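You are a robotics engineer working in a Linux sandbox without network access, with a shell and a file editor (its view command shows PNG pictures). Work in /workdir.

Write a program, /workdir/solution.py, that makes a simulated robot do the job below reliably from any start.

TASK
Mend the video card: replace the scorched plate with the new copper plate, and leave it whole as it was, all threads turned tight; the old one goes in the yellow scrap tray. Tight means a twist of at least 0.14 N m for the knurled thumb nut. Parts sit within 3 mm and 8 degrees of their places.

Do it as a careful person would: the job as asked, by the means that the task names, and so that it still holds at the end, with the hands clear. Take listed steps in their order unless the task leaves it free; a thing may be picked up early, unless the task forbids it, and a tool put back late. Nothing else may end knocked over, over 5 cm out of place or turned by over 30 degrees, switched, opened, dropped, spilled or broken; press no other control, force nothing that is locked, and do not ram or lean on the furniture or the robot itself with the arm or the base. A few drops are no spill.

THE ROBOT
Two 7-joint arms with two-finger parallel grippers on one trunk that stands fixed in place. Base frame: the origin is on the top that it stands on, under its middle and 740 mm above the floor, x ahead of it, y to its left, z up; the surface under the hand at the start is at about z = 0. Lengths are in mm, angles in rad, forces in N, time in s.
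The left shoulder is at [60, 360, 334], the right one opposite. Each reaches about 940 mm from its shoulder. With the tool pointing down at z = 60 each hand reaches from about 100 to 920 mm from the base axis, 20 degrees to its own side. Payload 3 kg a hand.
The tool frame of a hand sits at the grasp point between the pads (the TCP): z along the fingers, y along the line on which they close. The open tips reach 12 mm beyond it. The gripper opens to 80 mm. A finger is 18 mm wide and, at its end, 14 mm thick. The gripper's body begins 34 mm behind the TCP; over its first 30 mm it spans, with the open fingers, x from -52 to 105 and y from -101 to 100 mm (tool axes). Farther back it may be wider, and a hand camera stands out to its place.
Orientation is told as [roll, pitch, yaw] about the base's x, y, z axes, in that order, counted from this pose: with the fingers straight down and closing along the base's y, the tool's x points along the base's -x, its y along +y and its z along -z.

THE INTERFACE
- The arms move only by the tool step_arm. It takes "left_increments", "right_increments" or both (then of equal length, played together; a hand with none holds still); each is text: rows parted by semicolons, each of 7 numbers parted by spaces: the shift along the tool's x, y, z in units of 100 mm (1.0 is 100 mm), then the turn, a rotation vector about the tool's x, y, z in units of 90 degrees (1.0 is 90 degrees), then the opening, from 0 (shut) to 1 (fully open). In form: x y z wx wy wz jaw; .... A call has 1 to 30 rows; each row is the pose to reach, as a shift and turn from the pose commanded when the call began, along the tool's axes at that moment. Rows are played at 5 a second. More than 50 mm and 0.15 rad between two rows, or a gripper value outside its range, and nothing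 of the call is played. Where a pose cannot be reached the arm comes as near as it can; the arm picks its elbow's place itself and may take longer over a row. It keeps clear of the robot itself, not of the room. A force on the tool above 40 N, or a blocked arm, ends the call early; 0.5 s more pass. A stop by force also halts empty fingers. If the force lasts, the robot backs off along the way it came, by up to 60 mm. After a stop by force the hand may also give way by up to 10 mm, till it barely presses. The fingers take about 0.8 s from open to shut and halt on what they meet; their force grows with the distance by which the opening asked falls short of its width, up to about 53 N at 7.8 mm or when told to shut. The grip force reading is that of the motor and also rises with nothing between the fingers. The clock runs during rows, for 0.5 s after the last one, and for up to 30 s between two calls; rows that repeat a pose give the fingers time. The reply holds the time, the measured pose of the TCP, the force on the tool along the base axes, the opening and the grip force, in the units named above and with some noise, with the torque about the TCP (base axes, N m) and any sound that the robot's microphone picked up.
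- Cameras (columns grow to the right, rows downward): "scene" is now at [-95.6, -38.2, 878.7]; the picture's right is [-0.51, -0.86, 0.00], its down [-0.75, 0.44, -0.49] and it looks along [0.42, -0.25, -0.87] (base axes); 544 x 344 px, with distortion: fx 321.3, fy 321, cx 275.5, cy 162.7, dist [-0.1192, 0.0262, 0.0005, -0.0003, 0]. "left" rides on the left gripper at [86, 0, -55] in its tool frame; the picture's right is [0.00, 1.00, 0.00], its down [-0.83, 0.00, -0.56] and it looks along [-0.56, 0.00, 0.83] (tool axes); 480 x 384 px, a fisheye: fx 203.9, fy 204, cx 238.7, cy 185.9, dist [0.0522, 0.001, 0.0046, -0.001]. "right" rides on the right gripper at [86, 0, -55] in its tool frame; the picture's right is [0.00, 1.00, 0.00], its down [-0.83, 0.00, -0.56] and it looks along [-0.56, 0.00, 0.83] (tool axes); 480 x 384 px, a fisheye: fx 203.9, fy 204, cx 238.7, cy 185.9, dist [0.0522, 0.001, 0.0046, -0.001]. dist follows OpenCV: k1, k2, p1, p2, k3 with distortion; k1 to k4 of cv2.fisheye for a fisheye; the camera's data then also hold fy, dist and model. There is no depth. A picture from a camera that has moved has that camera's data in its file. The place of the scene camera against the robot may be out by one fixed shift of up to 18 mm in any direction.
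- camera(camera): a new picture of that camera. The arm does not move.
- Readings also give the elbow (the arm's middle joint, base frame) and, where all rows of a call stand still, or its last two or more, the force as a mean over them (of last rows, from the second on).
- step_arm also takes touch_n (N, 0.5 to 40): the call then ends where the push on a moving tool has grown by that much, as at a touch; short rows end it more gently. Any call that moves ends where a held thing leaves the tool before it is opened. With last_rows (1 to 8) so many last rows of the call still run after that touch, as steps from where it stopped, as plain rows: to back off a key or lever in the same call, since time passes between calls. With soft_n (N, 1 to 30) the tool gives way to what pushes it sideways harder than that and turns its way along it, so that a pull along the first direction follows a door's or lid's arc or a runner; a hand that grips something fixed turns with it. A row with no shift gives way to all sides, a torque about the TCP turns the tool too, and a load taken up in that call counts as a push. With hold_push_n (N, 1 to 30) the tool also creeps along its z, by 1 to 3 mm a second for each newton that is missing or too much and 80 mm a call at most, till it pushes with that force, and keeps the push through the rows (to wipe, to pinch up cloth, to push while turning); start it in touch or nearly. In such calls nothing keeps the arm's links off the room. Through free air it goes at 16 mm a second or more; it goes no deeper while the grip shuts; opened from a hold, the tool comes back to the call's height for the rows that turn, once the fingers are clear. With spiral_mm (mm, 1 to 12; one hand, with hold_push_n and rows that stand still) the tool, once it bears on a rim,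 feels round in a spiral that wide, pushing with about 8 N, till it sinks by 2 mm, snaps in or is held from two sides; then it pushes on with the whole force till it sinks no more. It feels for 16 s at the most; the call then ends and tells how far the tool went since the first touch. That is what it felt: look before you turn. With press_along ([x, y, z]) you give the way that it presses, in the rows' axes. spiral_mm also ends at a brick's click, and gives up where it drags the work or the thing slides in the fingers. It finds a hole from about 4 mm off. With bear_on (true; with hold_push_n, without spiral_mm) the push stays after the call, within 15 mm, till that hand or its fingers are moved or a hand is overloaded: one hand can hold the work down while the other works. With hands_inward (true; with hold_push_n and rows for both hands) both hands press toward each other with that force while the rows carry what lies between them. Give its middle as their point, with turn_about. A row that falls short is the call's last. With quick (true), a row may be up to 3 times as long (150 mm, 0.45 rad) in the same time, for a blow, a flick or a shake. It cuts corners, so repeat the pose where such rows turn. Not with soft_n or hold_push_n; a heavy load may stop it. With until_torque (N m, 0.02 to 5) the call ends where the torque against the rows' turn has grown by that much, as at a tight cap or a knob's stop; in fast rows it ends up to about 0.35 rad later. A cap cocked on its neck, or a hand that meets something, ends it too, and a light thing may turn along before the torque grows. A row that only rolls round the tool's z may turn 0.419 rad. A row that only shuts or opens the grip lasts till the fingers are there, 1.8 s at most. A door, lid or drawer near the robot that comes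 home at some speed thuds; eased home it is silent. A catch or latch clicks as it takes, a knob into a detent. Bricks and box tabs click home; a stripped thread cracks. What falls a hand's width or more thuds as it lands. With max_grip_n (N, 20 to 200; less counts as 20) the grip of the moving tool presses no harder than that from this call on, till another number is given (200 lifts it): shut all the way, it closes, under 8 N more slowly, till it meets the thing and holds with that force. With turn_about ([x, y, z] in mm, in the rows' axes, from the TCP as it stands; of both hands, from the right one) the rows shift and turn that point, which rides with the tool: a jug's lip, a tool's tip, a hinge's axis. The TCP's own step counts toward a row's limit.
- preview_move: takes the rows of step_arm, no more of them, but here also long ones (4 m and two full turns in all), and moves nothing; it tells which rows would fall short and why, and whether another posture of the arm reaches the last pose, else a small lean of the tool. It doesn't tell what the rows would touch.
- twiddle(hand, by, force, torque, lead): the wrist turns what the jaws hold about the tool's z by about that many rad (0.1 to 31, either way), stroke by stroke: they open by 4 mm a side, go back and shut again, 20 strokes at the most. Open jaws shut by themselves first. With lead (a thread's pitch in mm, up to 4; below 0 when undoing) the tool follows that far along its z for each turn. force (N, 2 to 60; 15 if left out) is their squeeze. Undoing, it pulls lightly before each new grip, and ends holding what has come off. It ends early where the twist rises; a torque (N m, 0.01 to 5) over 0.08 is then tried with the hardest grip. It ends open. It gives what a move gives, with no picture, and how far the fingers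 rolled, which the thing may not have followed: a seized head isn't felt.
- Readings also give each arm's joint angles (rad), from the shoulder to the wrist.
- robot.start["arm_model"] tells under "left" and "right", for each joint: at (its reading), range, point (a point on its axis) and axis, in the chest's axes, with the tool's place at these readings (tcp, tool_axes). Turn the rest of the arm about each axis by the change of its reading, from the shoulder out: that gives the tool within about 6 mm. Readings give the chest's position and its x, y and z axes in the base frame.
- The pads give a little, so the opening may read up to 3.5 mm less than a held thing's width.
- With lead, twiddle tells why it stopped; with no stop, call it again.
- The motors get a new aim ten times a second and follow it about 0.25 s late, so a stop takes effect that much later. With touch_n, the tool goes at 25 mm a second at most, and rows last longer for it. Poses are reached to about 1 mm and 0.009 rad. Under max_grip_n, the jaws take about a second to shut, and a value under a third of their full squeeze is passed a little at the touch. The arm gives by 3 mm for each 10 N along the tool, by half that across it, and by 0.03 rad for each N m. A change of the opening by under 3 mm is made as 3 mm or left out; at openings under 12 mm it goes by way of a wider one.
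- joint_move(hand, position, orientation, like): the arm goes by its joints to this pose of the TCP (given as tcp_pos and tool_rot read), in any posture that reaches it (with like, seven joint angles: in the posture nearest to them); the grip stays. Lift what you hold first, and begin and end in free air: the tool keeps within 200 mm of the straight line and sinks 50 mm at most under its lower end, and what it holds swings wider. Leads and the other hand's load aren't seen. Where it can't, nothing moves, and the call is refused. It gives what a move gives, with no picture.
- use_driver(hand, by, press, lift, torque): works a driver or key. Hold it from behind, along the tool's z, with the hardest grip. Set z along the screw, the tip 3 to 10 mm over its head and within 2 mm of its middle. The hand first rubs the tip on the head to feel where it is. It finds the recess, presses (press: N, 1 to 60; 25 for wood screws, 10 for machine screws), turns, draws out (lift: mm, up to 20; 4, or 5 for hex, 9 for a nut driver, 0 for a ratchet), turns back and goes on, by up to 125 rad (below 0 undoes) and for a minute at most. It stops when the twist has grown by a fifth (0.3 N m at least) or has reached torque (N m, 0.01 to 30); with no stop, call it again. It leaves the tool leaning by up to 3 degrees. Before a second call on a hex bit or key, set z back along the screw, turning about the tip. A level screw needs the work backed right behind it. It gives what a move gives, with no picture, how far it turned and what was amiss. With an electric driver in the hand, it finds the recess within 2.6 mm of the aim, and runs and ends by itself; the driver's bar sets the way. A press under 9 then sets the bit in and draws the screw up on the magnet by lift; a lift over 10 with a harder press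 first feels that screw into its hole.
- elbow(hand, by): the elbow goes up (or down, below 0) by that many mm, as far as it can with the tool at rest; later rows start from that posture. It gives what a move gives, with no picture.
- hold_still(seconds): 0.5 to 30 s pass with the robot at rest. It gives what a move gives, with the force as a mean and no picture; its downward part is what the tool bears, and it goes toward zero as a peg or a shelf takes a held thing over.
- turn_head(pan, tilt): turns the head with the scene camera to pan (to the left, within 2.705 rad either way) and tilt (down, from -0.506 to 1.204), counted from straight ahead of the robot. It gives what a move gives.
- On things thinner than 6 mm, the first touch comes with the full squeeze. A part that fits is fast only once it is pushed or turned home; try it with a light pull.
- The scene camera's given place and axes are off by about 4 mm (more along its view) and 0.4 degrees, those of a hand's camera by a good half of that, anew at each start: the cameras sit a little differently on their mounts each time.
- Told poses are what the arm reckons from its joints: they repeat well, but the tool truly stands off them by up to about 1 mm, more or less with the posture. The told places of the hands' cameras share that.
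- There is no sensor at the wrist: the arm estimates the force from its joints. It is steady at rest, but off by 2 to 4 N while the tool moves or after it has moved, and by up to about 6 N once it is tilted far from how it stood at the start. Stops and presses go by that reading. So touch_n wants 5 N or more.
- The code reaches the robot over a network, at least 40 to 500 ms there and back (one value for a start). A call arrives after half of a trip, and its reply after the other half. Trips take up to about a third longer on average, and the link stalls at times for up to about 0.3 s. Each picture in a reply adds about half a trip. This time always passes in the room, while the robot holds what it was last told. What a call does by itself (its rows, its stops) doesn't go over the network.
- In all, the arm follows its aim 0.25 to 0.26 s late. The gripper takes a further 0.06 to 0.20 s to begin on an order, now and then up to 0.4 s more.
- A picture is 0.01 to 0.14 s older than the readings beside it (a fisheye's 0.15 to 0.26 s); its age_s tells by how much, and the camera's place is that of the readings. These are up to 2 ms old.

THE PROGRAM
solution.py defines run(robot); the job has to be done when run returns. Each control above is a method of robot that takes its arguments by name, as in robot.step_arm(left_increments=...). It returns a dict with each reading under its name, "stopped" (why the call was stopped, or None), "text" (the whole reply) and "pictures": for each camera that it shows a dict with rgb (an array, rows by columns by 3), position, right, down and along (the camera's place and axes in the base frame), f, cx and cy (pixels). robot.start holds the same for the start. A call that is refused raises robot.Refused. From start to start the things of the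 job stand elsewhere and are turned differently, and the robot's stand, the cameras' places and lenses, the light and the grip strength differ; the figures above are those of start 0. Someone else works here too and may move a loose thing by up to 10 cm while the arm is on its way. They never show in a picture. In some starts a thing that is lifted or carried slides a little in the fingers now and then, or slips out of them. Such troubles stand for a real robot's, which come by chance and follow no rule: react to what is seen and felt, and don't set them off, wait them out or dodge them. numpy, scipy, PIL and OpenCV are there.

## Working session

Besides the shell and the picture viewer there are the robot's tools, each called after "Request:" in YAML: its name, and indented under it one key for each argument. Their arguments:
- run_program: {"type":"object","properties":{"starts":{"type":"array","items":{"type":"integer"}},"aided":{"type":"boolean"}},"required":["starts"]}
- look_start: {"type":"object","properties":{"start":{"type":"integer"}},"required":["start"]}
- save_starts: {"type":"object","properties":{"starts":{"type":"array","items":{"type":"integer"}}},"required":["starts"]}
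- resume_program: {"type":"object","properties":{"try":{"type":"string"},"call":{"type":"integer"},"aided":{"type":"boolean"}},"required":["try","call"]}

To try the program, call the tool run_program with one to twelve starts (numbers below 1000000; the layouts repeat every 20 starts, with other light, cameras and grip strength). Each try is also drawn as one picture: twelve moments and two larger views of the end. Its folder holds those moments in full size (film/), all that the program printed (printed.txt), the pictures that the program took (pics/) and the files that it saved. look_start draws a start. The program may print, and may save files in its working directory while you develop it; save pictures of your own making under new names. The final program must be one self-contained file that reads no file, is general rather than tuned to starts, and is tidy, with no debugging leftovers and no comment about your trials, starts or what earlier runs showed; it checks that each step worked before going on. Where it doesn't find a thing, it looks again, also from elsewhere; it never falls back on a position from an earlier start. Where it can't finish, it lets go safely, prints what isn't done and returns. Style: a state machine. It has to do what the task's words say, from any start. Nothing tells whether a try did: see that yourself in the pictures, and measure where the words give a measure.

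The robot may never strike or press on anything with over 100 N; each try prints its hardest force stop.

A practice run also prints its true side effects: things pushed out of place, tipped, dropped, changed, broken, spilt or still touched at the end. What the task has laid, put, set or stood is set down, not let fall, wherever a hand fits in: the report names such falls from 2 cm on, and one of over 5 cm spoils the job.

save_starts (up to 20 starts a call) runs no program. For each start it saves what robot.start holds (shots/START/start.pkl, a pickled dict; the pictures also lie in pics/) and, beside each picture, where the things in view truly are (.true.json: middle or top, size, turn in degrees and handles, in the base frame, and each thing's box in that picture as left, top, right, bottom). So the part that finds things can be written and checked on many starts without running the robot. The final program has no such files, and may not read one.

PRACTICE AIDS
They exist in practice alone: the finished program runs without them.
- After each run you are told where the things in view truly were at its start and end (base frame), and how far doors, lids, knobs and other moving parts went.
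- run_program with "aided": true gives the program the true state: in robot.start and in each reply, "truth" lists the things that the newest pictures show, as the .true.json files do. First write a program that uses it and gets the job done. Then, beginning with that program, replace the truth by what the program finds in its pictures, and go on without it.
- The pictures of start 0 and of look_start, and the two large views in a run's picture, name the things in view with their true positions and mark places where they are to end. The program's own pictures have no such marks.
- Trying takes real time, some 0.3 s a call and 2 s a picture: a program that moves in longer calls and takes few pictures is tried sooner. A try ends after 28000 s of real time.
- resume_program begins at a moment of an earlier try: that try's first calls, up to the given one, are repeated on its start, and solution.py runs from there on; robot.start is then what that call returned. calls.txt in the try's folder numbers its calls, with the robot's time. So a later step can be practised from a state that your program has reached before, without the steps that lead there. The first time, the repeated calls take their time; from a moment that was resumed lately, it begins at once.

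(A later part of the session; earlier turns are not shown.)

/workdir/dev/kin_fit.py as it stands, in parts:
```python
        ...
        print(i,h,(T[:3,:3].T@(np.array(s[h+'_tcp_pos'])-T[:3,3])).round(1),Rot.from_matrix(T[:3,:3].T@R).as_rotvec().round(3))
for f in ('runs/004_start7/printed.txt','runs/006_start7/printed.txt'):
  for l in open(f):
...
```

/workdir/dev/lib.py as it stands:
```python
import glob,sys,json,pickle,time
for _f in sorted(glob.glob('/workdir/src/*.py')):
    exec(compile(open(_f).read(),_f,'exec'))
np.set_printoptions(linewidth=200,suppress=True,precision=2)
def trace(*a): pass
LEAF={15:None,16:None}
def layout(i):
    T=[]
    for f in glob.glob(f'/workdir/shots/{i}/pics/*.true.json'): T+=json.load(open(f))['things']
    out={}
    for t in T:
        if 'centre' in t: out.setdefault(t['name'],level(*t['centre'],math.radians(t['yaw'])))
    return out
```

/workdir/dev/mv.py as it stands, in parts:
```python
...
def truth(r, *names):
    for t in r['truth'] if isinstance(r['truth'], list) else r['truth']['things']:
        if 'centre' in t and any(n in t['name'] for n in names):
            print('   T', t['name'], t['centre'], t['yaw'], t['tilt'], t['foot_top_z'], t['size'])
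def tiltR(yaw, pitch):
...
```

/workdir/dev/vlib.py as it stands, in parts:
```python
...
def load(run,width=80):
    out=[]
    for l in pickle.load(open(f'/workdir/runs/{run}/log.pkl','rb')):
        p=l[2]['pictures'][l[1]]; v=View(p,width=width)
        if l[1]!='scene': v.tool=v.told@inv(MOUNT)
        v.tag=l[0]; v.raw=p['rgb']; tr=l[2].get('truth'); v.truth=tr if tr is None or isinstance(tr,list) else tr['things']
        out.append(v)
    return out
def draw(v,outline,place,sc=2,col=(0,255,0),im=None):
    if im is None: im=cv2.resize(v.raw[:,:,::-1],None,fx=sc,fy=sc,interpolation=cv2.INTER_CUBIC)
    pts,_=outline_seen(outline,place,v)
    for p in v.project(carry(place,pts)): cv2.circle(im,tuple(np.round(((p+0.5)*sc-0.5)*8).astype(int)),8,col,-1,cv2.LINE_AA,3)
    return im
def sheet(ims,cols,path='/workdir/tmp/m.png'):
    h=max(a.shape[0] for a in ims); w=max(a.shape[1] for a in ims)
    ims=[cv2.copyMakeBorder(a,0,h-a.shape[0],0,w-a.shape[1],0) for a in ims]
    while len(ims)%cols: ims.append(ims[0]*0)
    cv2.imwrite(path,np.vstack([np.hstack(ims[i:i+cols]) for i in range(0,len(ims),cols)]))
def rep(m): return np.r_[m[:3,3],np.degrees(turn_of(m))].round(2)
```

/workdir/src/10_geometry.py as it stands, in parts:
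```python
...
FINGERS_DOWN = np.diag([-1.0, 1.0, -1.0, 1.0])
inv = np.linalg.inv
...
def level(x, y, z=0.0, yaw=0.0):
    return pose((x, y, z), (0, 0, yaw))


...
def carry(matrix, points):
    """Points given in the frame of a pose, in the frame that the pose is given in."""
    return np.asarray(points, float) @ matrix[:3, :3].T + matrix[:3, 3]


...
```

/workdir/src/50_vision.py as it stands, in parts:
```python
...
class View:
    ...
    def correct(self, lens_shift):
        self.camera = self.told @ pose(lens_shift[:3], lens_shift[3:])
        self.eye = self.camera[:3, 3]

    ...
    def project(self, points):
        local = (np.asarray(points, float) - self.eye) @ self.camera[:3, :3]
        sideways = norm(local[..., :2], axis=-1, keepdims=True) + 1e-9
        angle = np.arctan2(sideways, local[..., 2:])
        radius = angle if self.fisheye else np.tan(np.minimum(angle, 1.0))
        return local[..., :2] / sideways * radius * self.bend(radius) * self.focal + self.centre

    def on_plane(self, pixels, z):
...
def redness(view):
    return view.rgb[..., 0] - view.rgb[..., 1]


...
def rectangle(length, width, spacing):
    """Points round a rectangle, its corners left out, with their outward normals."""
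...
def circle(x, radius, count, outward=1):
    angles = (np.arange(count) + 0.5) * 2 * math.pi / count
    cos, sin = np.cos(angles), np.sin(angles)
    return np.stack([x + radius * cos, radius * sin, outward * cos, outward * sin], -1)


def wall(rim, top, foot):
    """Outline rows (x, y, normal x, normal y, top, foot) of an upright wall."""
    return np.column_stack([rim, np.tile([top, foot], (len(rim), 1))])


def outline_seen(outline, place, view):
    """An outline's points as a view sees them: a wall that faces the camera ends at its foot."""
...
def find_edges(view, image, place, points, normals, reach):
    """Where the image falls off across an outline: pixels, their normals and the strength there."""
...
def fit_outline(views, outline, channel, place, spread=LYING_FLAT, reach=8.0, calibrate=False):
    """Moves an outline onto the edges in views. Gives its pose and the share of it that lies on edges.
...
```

View /workdir/tmp/m.png

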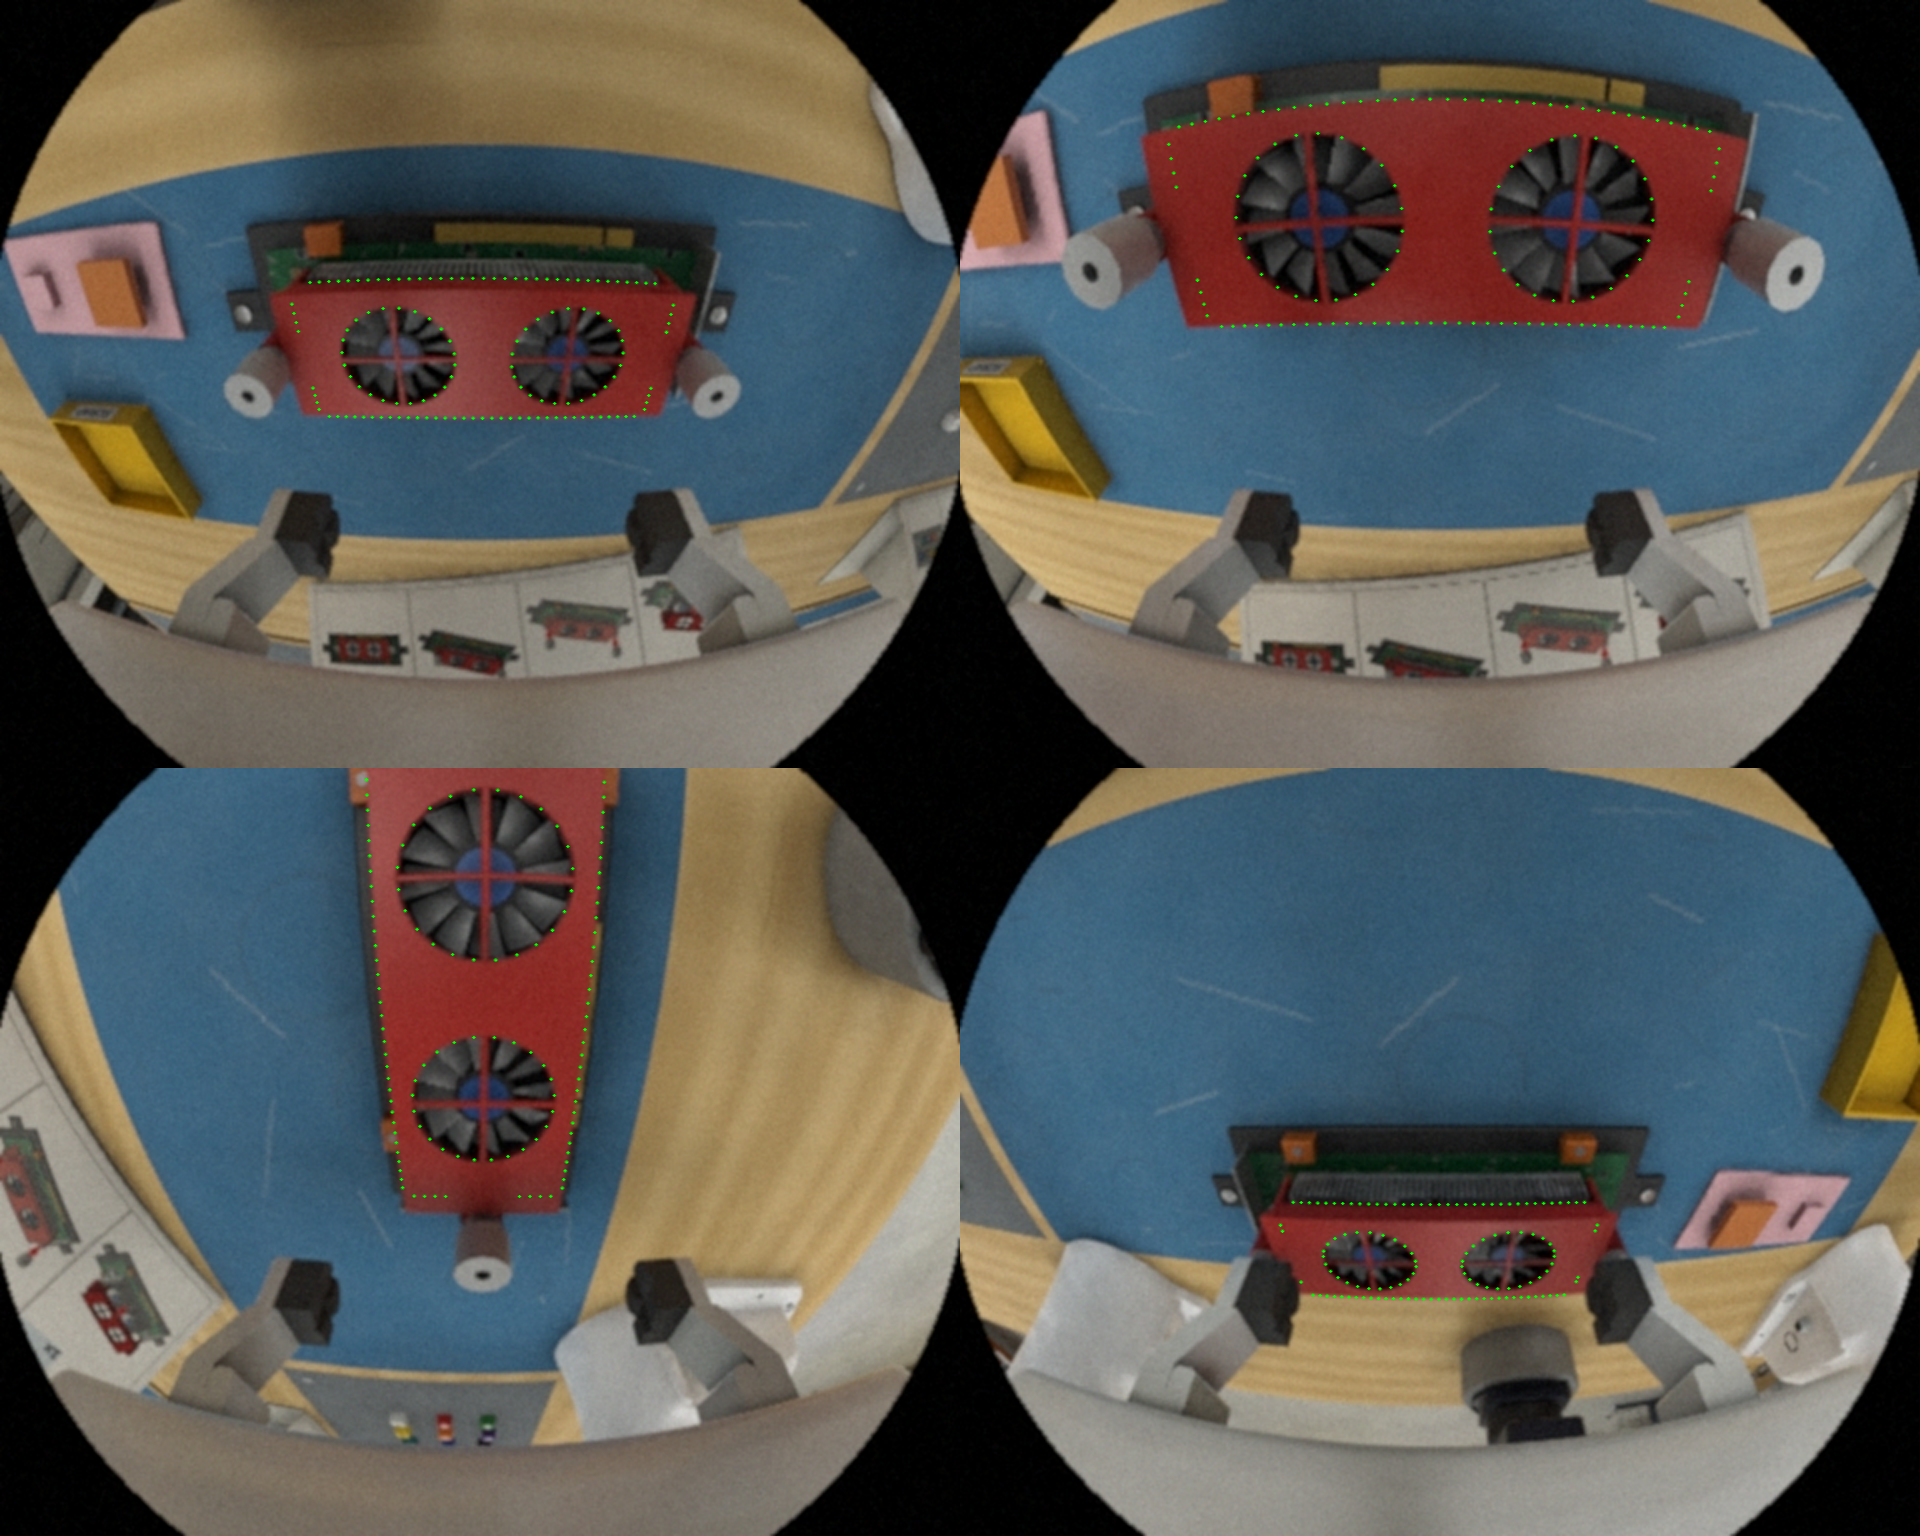

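```bash
cd /workdir; cat > dev/v1.py <<'E'
exec(open('/workdir/dev/vlib.py').read())
def tune(V,make,par,channel,places,steps=(2,1,.5,.25)):
    def cost(o):
        tot=[]
        for v,p in zip(V,places):
            pts,n=outline_seen(o,p,v)
            if len(pts)<6: continue
            px,ac,st=find_edges(v,channel(v),p,pts,n,1.5); m=((v.project(carry(p,pts))-px)*ac).sum(-1); tot.append(np.where(st>10,np.minimum(m*m,1),1))
        return np.concatenate(tot).mean()
    for s in steps:
        for k in par: par[k]=float(min((cost(make(**{**par,k:par[k]+d*s})),par[k]+d*s) for d in (-3,-2,-1,0,1,2,3))[1])
    return par,cost(make(**par))
def SH(L,W,r,foot,efoot,th,cx):
    rim=rectangle(L,W,4); side=rim[:,2]==0; end=~side&(np.abs(rim[:,1])>11)
    return np.vstack([wall(rim[side],0,foot),wall(rim[end],0,efoot)]+[wall(circle(x,r,24,-1),0,th) for x in (-cx,cx)])
card=level(195,70,52,-math.pi/2)
par=dict(L=158,W=58,r=22.4,foot=-11.5,efoot=-28,th=-1.5,cx=33)
if __name__=='__main__':
  V=[v for v in load('004_start7') if v.tool is not None]
  for it in range(2):
    p,q,c=fit_outline(V,SH(**par),redness,card,calibrate=True); print(rep(p),round(q,3),c*[1,1,1,1000,1000,1000])
    print(tune(V,SH,par,redness,[p]*len(V),(1,.5,.25)))
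  p,q,c=fit_outline(V,SH(**par),redness,card,calibrate=True); print(rep(p),round(q,3),c*[1,1,1,1000,1000,1000])
  p2,q,c=fit_outline(V,SH(**par),redness,card,(30,30,3,.01,.01,.5),calibrate=True); print('free z',rep(p2),round(q,3),c*[1,1,1,1000,1000,1000])
  p,q,c=fit_outline(V,SH(**par),redness,card,calibrate=True)
  NUT=lambda r,z,h: np.vstack([wall(circle(0,r,24),z,z),wall(circle(0,h,8,-1),z,z)])
  for s in (-86,86):
    pn,qn=fit_outline(V,NUT(9.8,0,3),whiteness,p@level(s,0,24),(30,30,5,1e-5,1e-5,1e-5),3); print('nut',rep(inv(p)@pn),qn, tune(V,NUT,dict(r=9.8,z=0,h=3),whiteness,[pn]*len(V),(.25,.1)))
  PL=lambda L,foot: wall(rectangle(L,L,3),0,foot)
  for ch in (warmth,redness):
   for foot in (0,-6):
    pp,qq=fit_outline(V,PL(40,foot),ch,level(172,-136,19,math.radians(-95)),reach=4); print('plate',ch.__name__,foot,rep(pp),qq,[round(fit_outline([v],PL(40,foot),ch,pp,reach=3)[1],1) for v in V])
  TR=lambda L,foot: wall(rectangle(L,L,8),0,foot)
  pt,qq=fit_outline(V,TR(104,-24),yellowness,level(316,-218,24,math.radians(-90))); print('tray',rep(pt),qq,[round(fit_outline([v],TR(104,-24),yellowness,pt,reach=3)[1],1) for v in V])
  for idx in ((6,7,10),(1,7,11),(1,7,11,0,14),(0,14)):
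    p3,q,c=fit_outline([V[i] for i in idx],SH(**par),redness,card,calibrate=True); print(idx,rep(p3),round(q,3),c*[1,1,1,1000,1000,1000])
  for run in ('012_start32','011_start32'):
    W=[v for v in load(run,58) if v.tag in('at','grip','lift','held','end')]
    for i,v in enumerate(W):
        z=[t for t in v.truth if 'shroud' in t['name']][0]['foot_top_z'][1]
        p6,q6=fit_outline([v],SH(**par),redness,level(195,70,z,-math.pi/2),ANY_POSE,5); print(v.tag,rep(inv(v.tool@FINGERS_DOWN)@p6),round(q6,2))
E
python3 dev/v1.py
```

```text
[195.67  70.76  52.     0.     0.   -90.04] 0.933 [-1.87 -3.17 -0.4  -3.06  5.48  0.11]
({'L': 159.75, 'W': 58.0, 'r': 22.4, 'foot': -10.75, 'efoot': -23.0, 'th': -1.5, 'cx': 33.0}, np.float64(0.18116584987569453))
[195.72  70.8   52.     0.     0.   -90.05] 0.97 [-1.63 -3.01 -0.39 -2.88  3.22 -0.54]
({'L': 159.75, 'W': 58.0, 'r': 22.4, 'foot': -10.5, 'efoot': -23.0, 'th': -1.25, 'cx': 33.0}, np.float64(0.1647150131512054))
[195.75  70.8   52.     0.     0.   -90.05] 0.976 [-1.66 -2.94 -0.39 -2.83  3.33 -0.38]
free z [195.74  70.79  52.1    0.08  -0.03 -90.04] 0.975 [-1.66 -2.89 -0.48 -2.91  3.37 -0.38]
nut [-86.11   0.01  24.12   0.     0.    -0.  ] 0.9566395663956639 ({'r': 9.950000000000001, 'z': 0.0, 'h': 2.4}, np.float64(0.07027147537077921))
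nut [86.11  0.   24.07  0.   -0.   -0.  ] 0.8894472361809045 ({'r': 9.9, 'z': 0.0, 'h': 2.4}, np.float64(0.11958316133728984))
plate warmth 0 [ 172.82 -134.45   19.     -0.     -0.    -94.83] 0.8329621380846325 [1.0, 0.9, 1.0, 0.0, 1.0, 1.0, 0.0, 0.0, 1.0, 0.0, 1.0, 0.7, 0.7, 0.6, 0.8]
plate warmth -6 [ 172.7  -136.12   19.      0.      0.    -94.78] 0.8780487804878049 [0.8, 0.9, 0.9, 0.0, 0.9, 1.0, 0.0, 0.0, 1.0, 0.0, 1.0, 0.9, 1.0, 0.7, 0.8]
plate redness 0 [ 172.86 -134.53   19.     -0.     -0.    -94.66] 0.6659242761692651 [0.9, 0.5, 0.7, 0.0, 0.8, 1.0, 0.0, 0.0, 1.0, 0.0, 0.8, 0.7, 0.5, 0.5, 0.6]
plate redness -6 [ 172.88 -135.88   19.      0.      0.    -94.86] 0.8587196467991169 [1.0, 0.8, 0.9, 0.0, 1.0, 1.0, 0.0, 0.0, 1.0, 0.0, 0.9, 0.7, 1.0, 1.0, 0.8]
tray [ 315.98 -218.79   24.     -0.      0.    -90.6 ] 0.875 [0.7, 0.9, 0.9, 0.8, 0.8, 0.9, 0.0, 0.0, 0.0, 0.0, 0.0, 0.0, 0.0, 1.0, 1.0]
(6, 7, 10) [195.97  70.91  52.     0.     0.   -90.3 ] 0.953 [-1.82 -2.63 -0.56 -1.86  3.62  3.16]
(1, 7, 11) [195.84  70.73  52.     0.    -0.   -90.27] 0.958 [-1.55 -3.32 -0.38 -5.38  1.99  2.29]
(1, 7, 11, 0, 14) [195.8   70.74  52.     0.    -0.   -90.07] 0.972 [-1.76 -2.91 -0.52 -2.71  3.5  -0.21]
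(0, 14) [195.57  71.09  52.     0.    -0.   -89.98] 0.99 [-0.14 -4.63 -1.28 -8.81 -1.68 -1.09]
at [-20.49   0.02   5.36   0.14 -17.45   0.79] 0.85
grip [-20.58  -1.29   5.3    0.37 -17.14   0.4 ] 0.94
lift [-20.58  -1.24   5.23   0.34 -17.18   0.39] 0.97
held [-20.56  -1.23   5.22   0.27 -17.17   0.38] 0.97
at [ 16.52  -3.04  19.43  -0.71 -19.83  -1.09] 0.66
grip [ 16.21  -0.96  20.72   0.   -21.4    0.12] 0.6
lift [ 17.16  -1.11  17.29   0.25 -16.95  -0.05] 0.65
held [ 17.13  -1.13  17.28   0.21 -16.94  -0.07] 0.64
at [-32.39  -2.24  12.98   0.02   0.53  -0.05] 0.68
grip [-32.68  -1.3   12.99   0.14   0.55   0.24] 0.68
lift [-32.59  -1.28  12.92   0.19   0.55   0.27] 0.65
held [-32.62  -1.25  12.92   0.11   0.55   0.27] 0.65
at [50.54 -2.03 14.49 -1.56 -1.78 -1.22] 0.85
grip [50.26 -2.37 15.42 -2.28 -2.59 -1.51] 0.82
lift [50.95 -0.41 13.77  0.13 -1.38  0.68] 0.88
held [50.73 -2.08 14.46 -1.94 -1.9  -1.22] 0.85
at [ 3.07 -0.04 11.66  0.38  0.15  0.77] 0.75
grip [ 3.1  -0.88 11.59  0.45  0.44  0.63] 0.72
lift [ 3.16 -0.87 11.58  0.5   0.39  0.62] 0.7
end [ -3.78  -9.29  31.74 -14.58 -11.21 -10.46] 0.44
```

```bash
cd /workdir; cat > dev/v2.py <<'E'
__name__='x'
exec(open('/workdir/dev/v1.py').read())
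par={'L': 159.9, 'W': 58.0, 'r': 22.4, 'foot': -10.5, 'efoot': -23.0, 'th': -1.3, 'cx': 33.0}
A=load('012_start32',80)
p,q,c=fit_outline([v for v in A if v.tag=='at'],SH(**par),redness,card,calibrate=True); print(rep(p),q,c)
ims=[]
for i in (2,6,10,14):
    v=A[i]; v.width=58; v.correct(c)
    p6,q6=fit_outline([v],SH(**par),redness,level(195,70,114,-math.pi/2),ANY_POSE,5); print(rep(p6),q6)
    o=np.vstack([SH(**par)]+[wall(circle(x,r,16,s),0,0) for x in (-86,86) for r,s in ((8,1),(3,-1))])
    ims.append(draw(v,o,p6))
    if i in(2,10):
        o=wall(circle(-33,22.4,96,-1),0,-1.3); pts,n=outline_seen(o,p6,v); px,ac,st=find_edges(v,redness(v),p6,pts,n,1.5)
        P=np.array([carry(inv(p6),v.on_plane(x,p6[2,3]+z)) for x,z in zip(px,pts[:,2])]); r=np.hypot(P[:,0]+33,P[:,1]); a=np.arctan2(P[:,1],P[:,0]+33)
        ok=st>20
        print([(k,round(abs(z),2),round(math.degrees(np.angle(z)))) for k in (8,12,16,20,24) for z in [2*np.mean((r[ok]-r[ok].mean())*np.exp(1j*k*a[ok]))]],r[ok].mean())
sheet(ims,2)
E
python3 dev/v2.py
```

```text
[195.64  69.76  52.    -0.    -0.   -90.43] 0.5337423312883436 [ 0.18  0.58 -3.4  -0.   -0.    0.01]
[195.23  69.84 113.45  -0.02  -0.45 -90.13] 0.9565217391304348
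[(8, np.float64(0.01), 159), (12, np.float64(0.02), 148), (16, np.float64(0.01), 136), (20, np.float64(0.09), 6), (24, np.float64(0.01), -171)] 22.63207095665276
[195.64  70.08 113.74   0.05  -0.06 -90.56] 0.6666666666666666
[196.44  70.49 114.22   0.27  -0.21 -90.12] 0.648936170212766
[(8, np.float64(0.12), -110), (12, np.float64(0.14), 134), (16, np.float64(0.09), 120), (20, np.float64(0.04), -55), (24, np.float64(0.12), -178)] 22.729742240616027
[195.92  71.66 115.98  -1.59  -1.35 -89.97] 0.0
```

View /workdir/tmp/m.png

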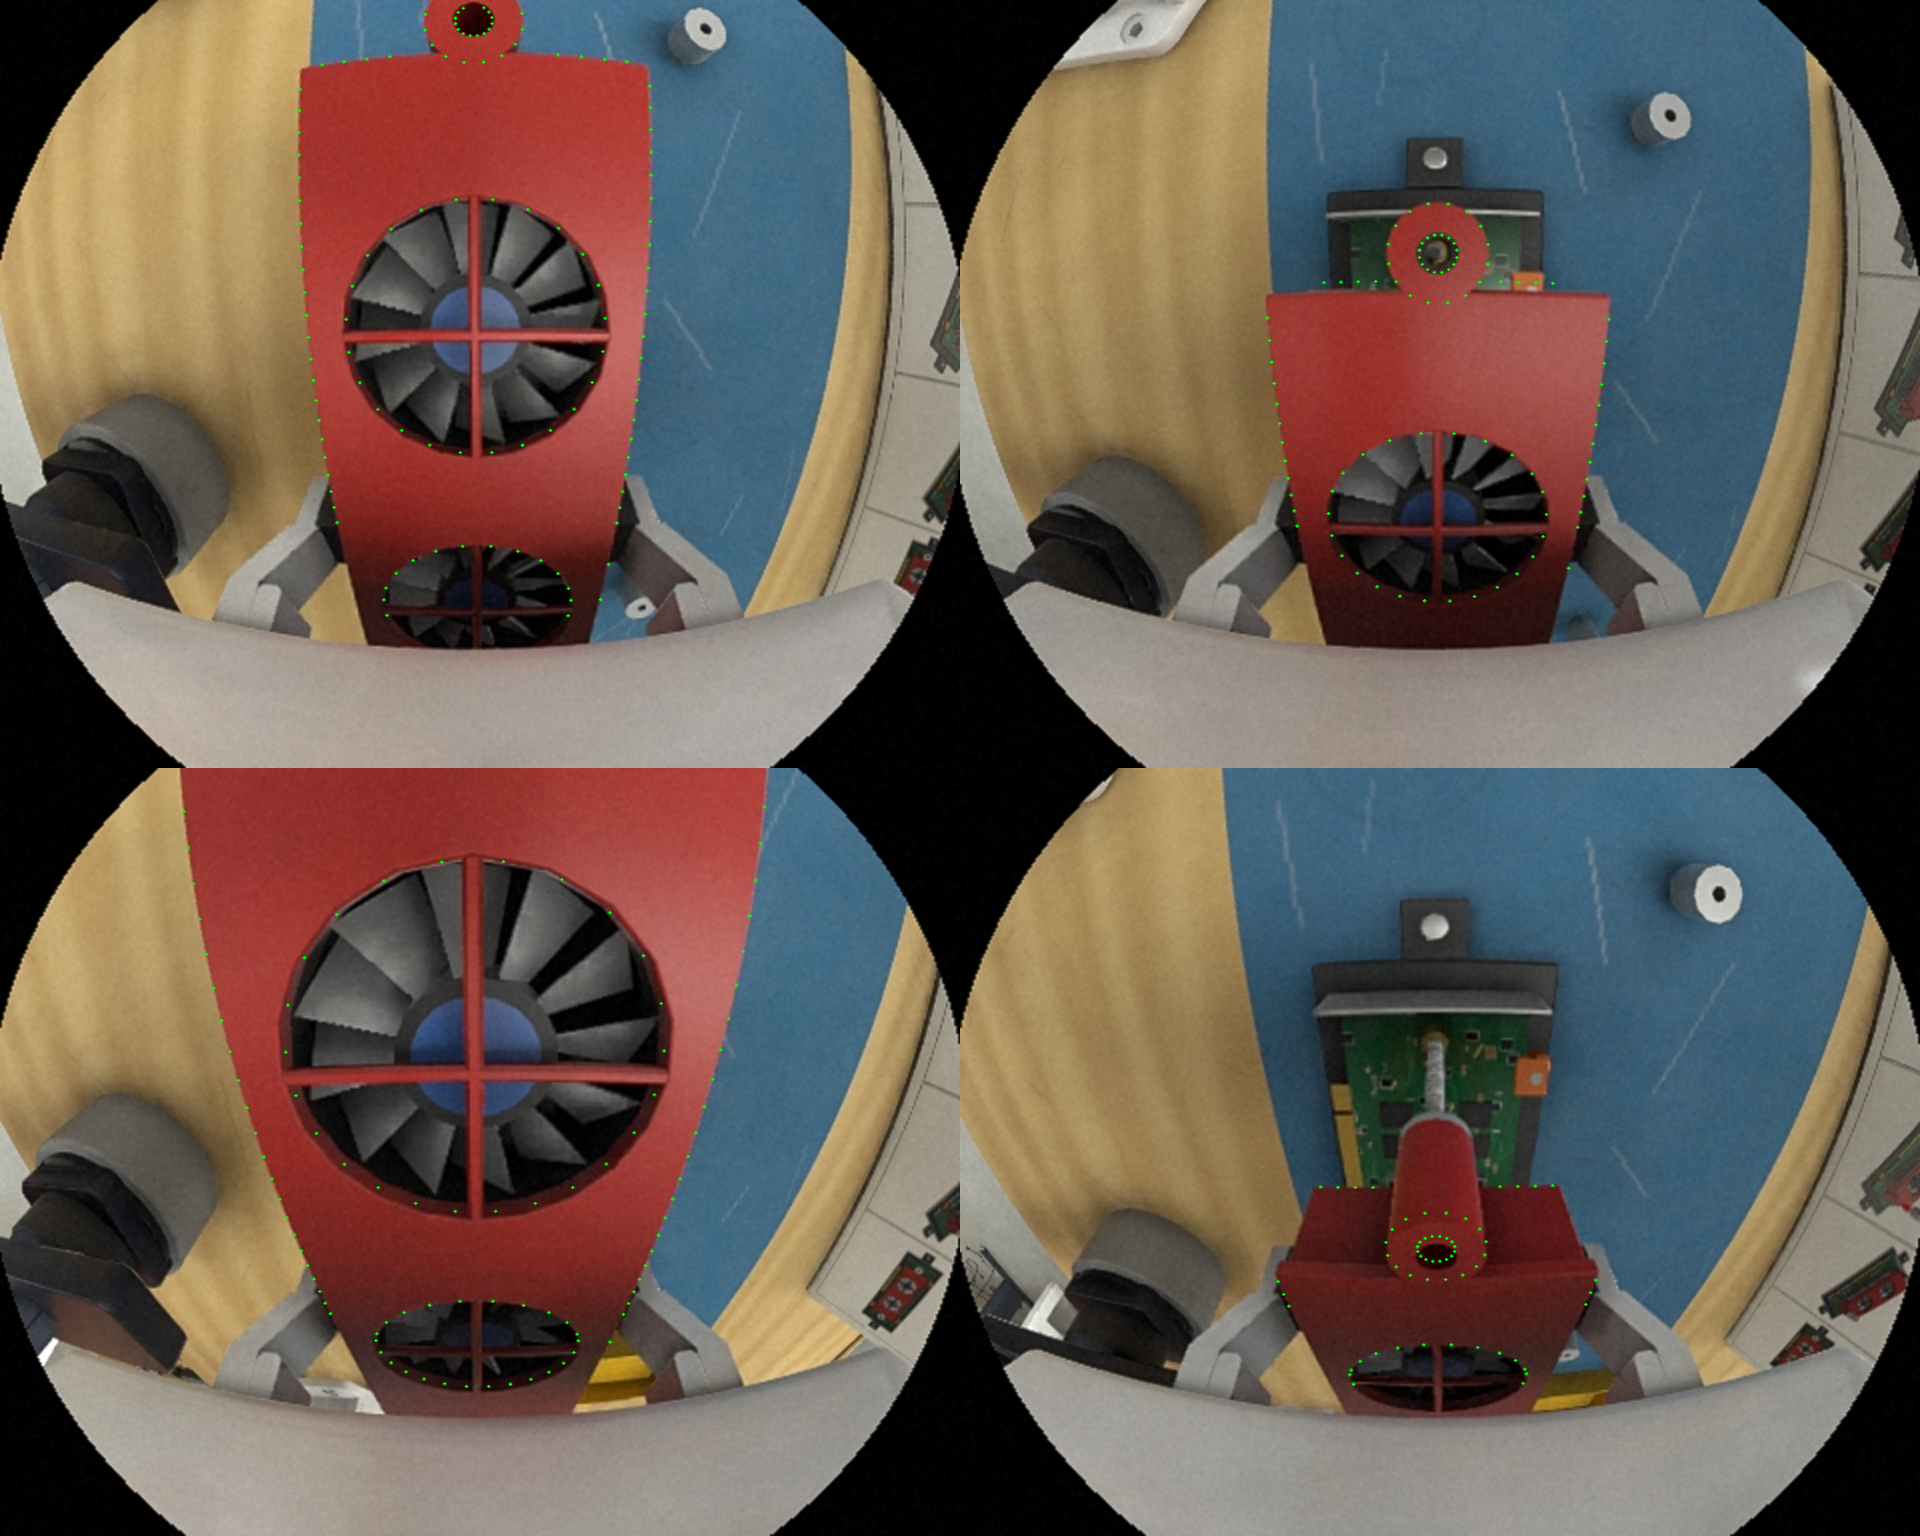

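```bash
cd /workdir; cat > dev/v3.py <<'E'
exec(open('/workdir/dev/vlib.py').read())
ims=[]
for run,tags in (('010_start27',('up','touch','pulled','seated')),('009_start12',('nut up',)),('009_start5',('nut up',)),('009_start8',('nut up',))):
    V=[v for v in load(run,19) if v.tag in tags]
    for v in V[:6] if '27' in run else V[-3:] if '12' not in run else V[-2:]:
        ims.append(cv2.resize(v.raw[205:315,175:305,::-1],None,fx=3,fy=3,interpolation=cv2.INTER_CUBIC))
sheet(ims,5)
E
python3 dev/v3.py
```

```text
(no output)
```

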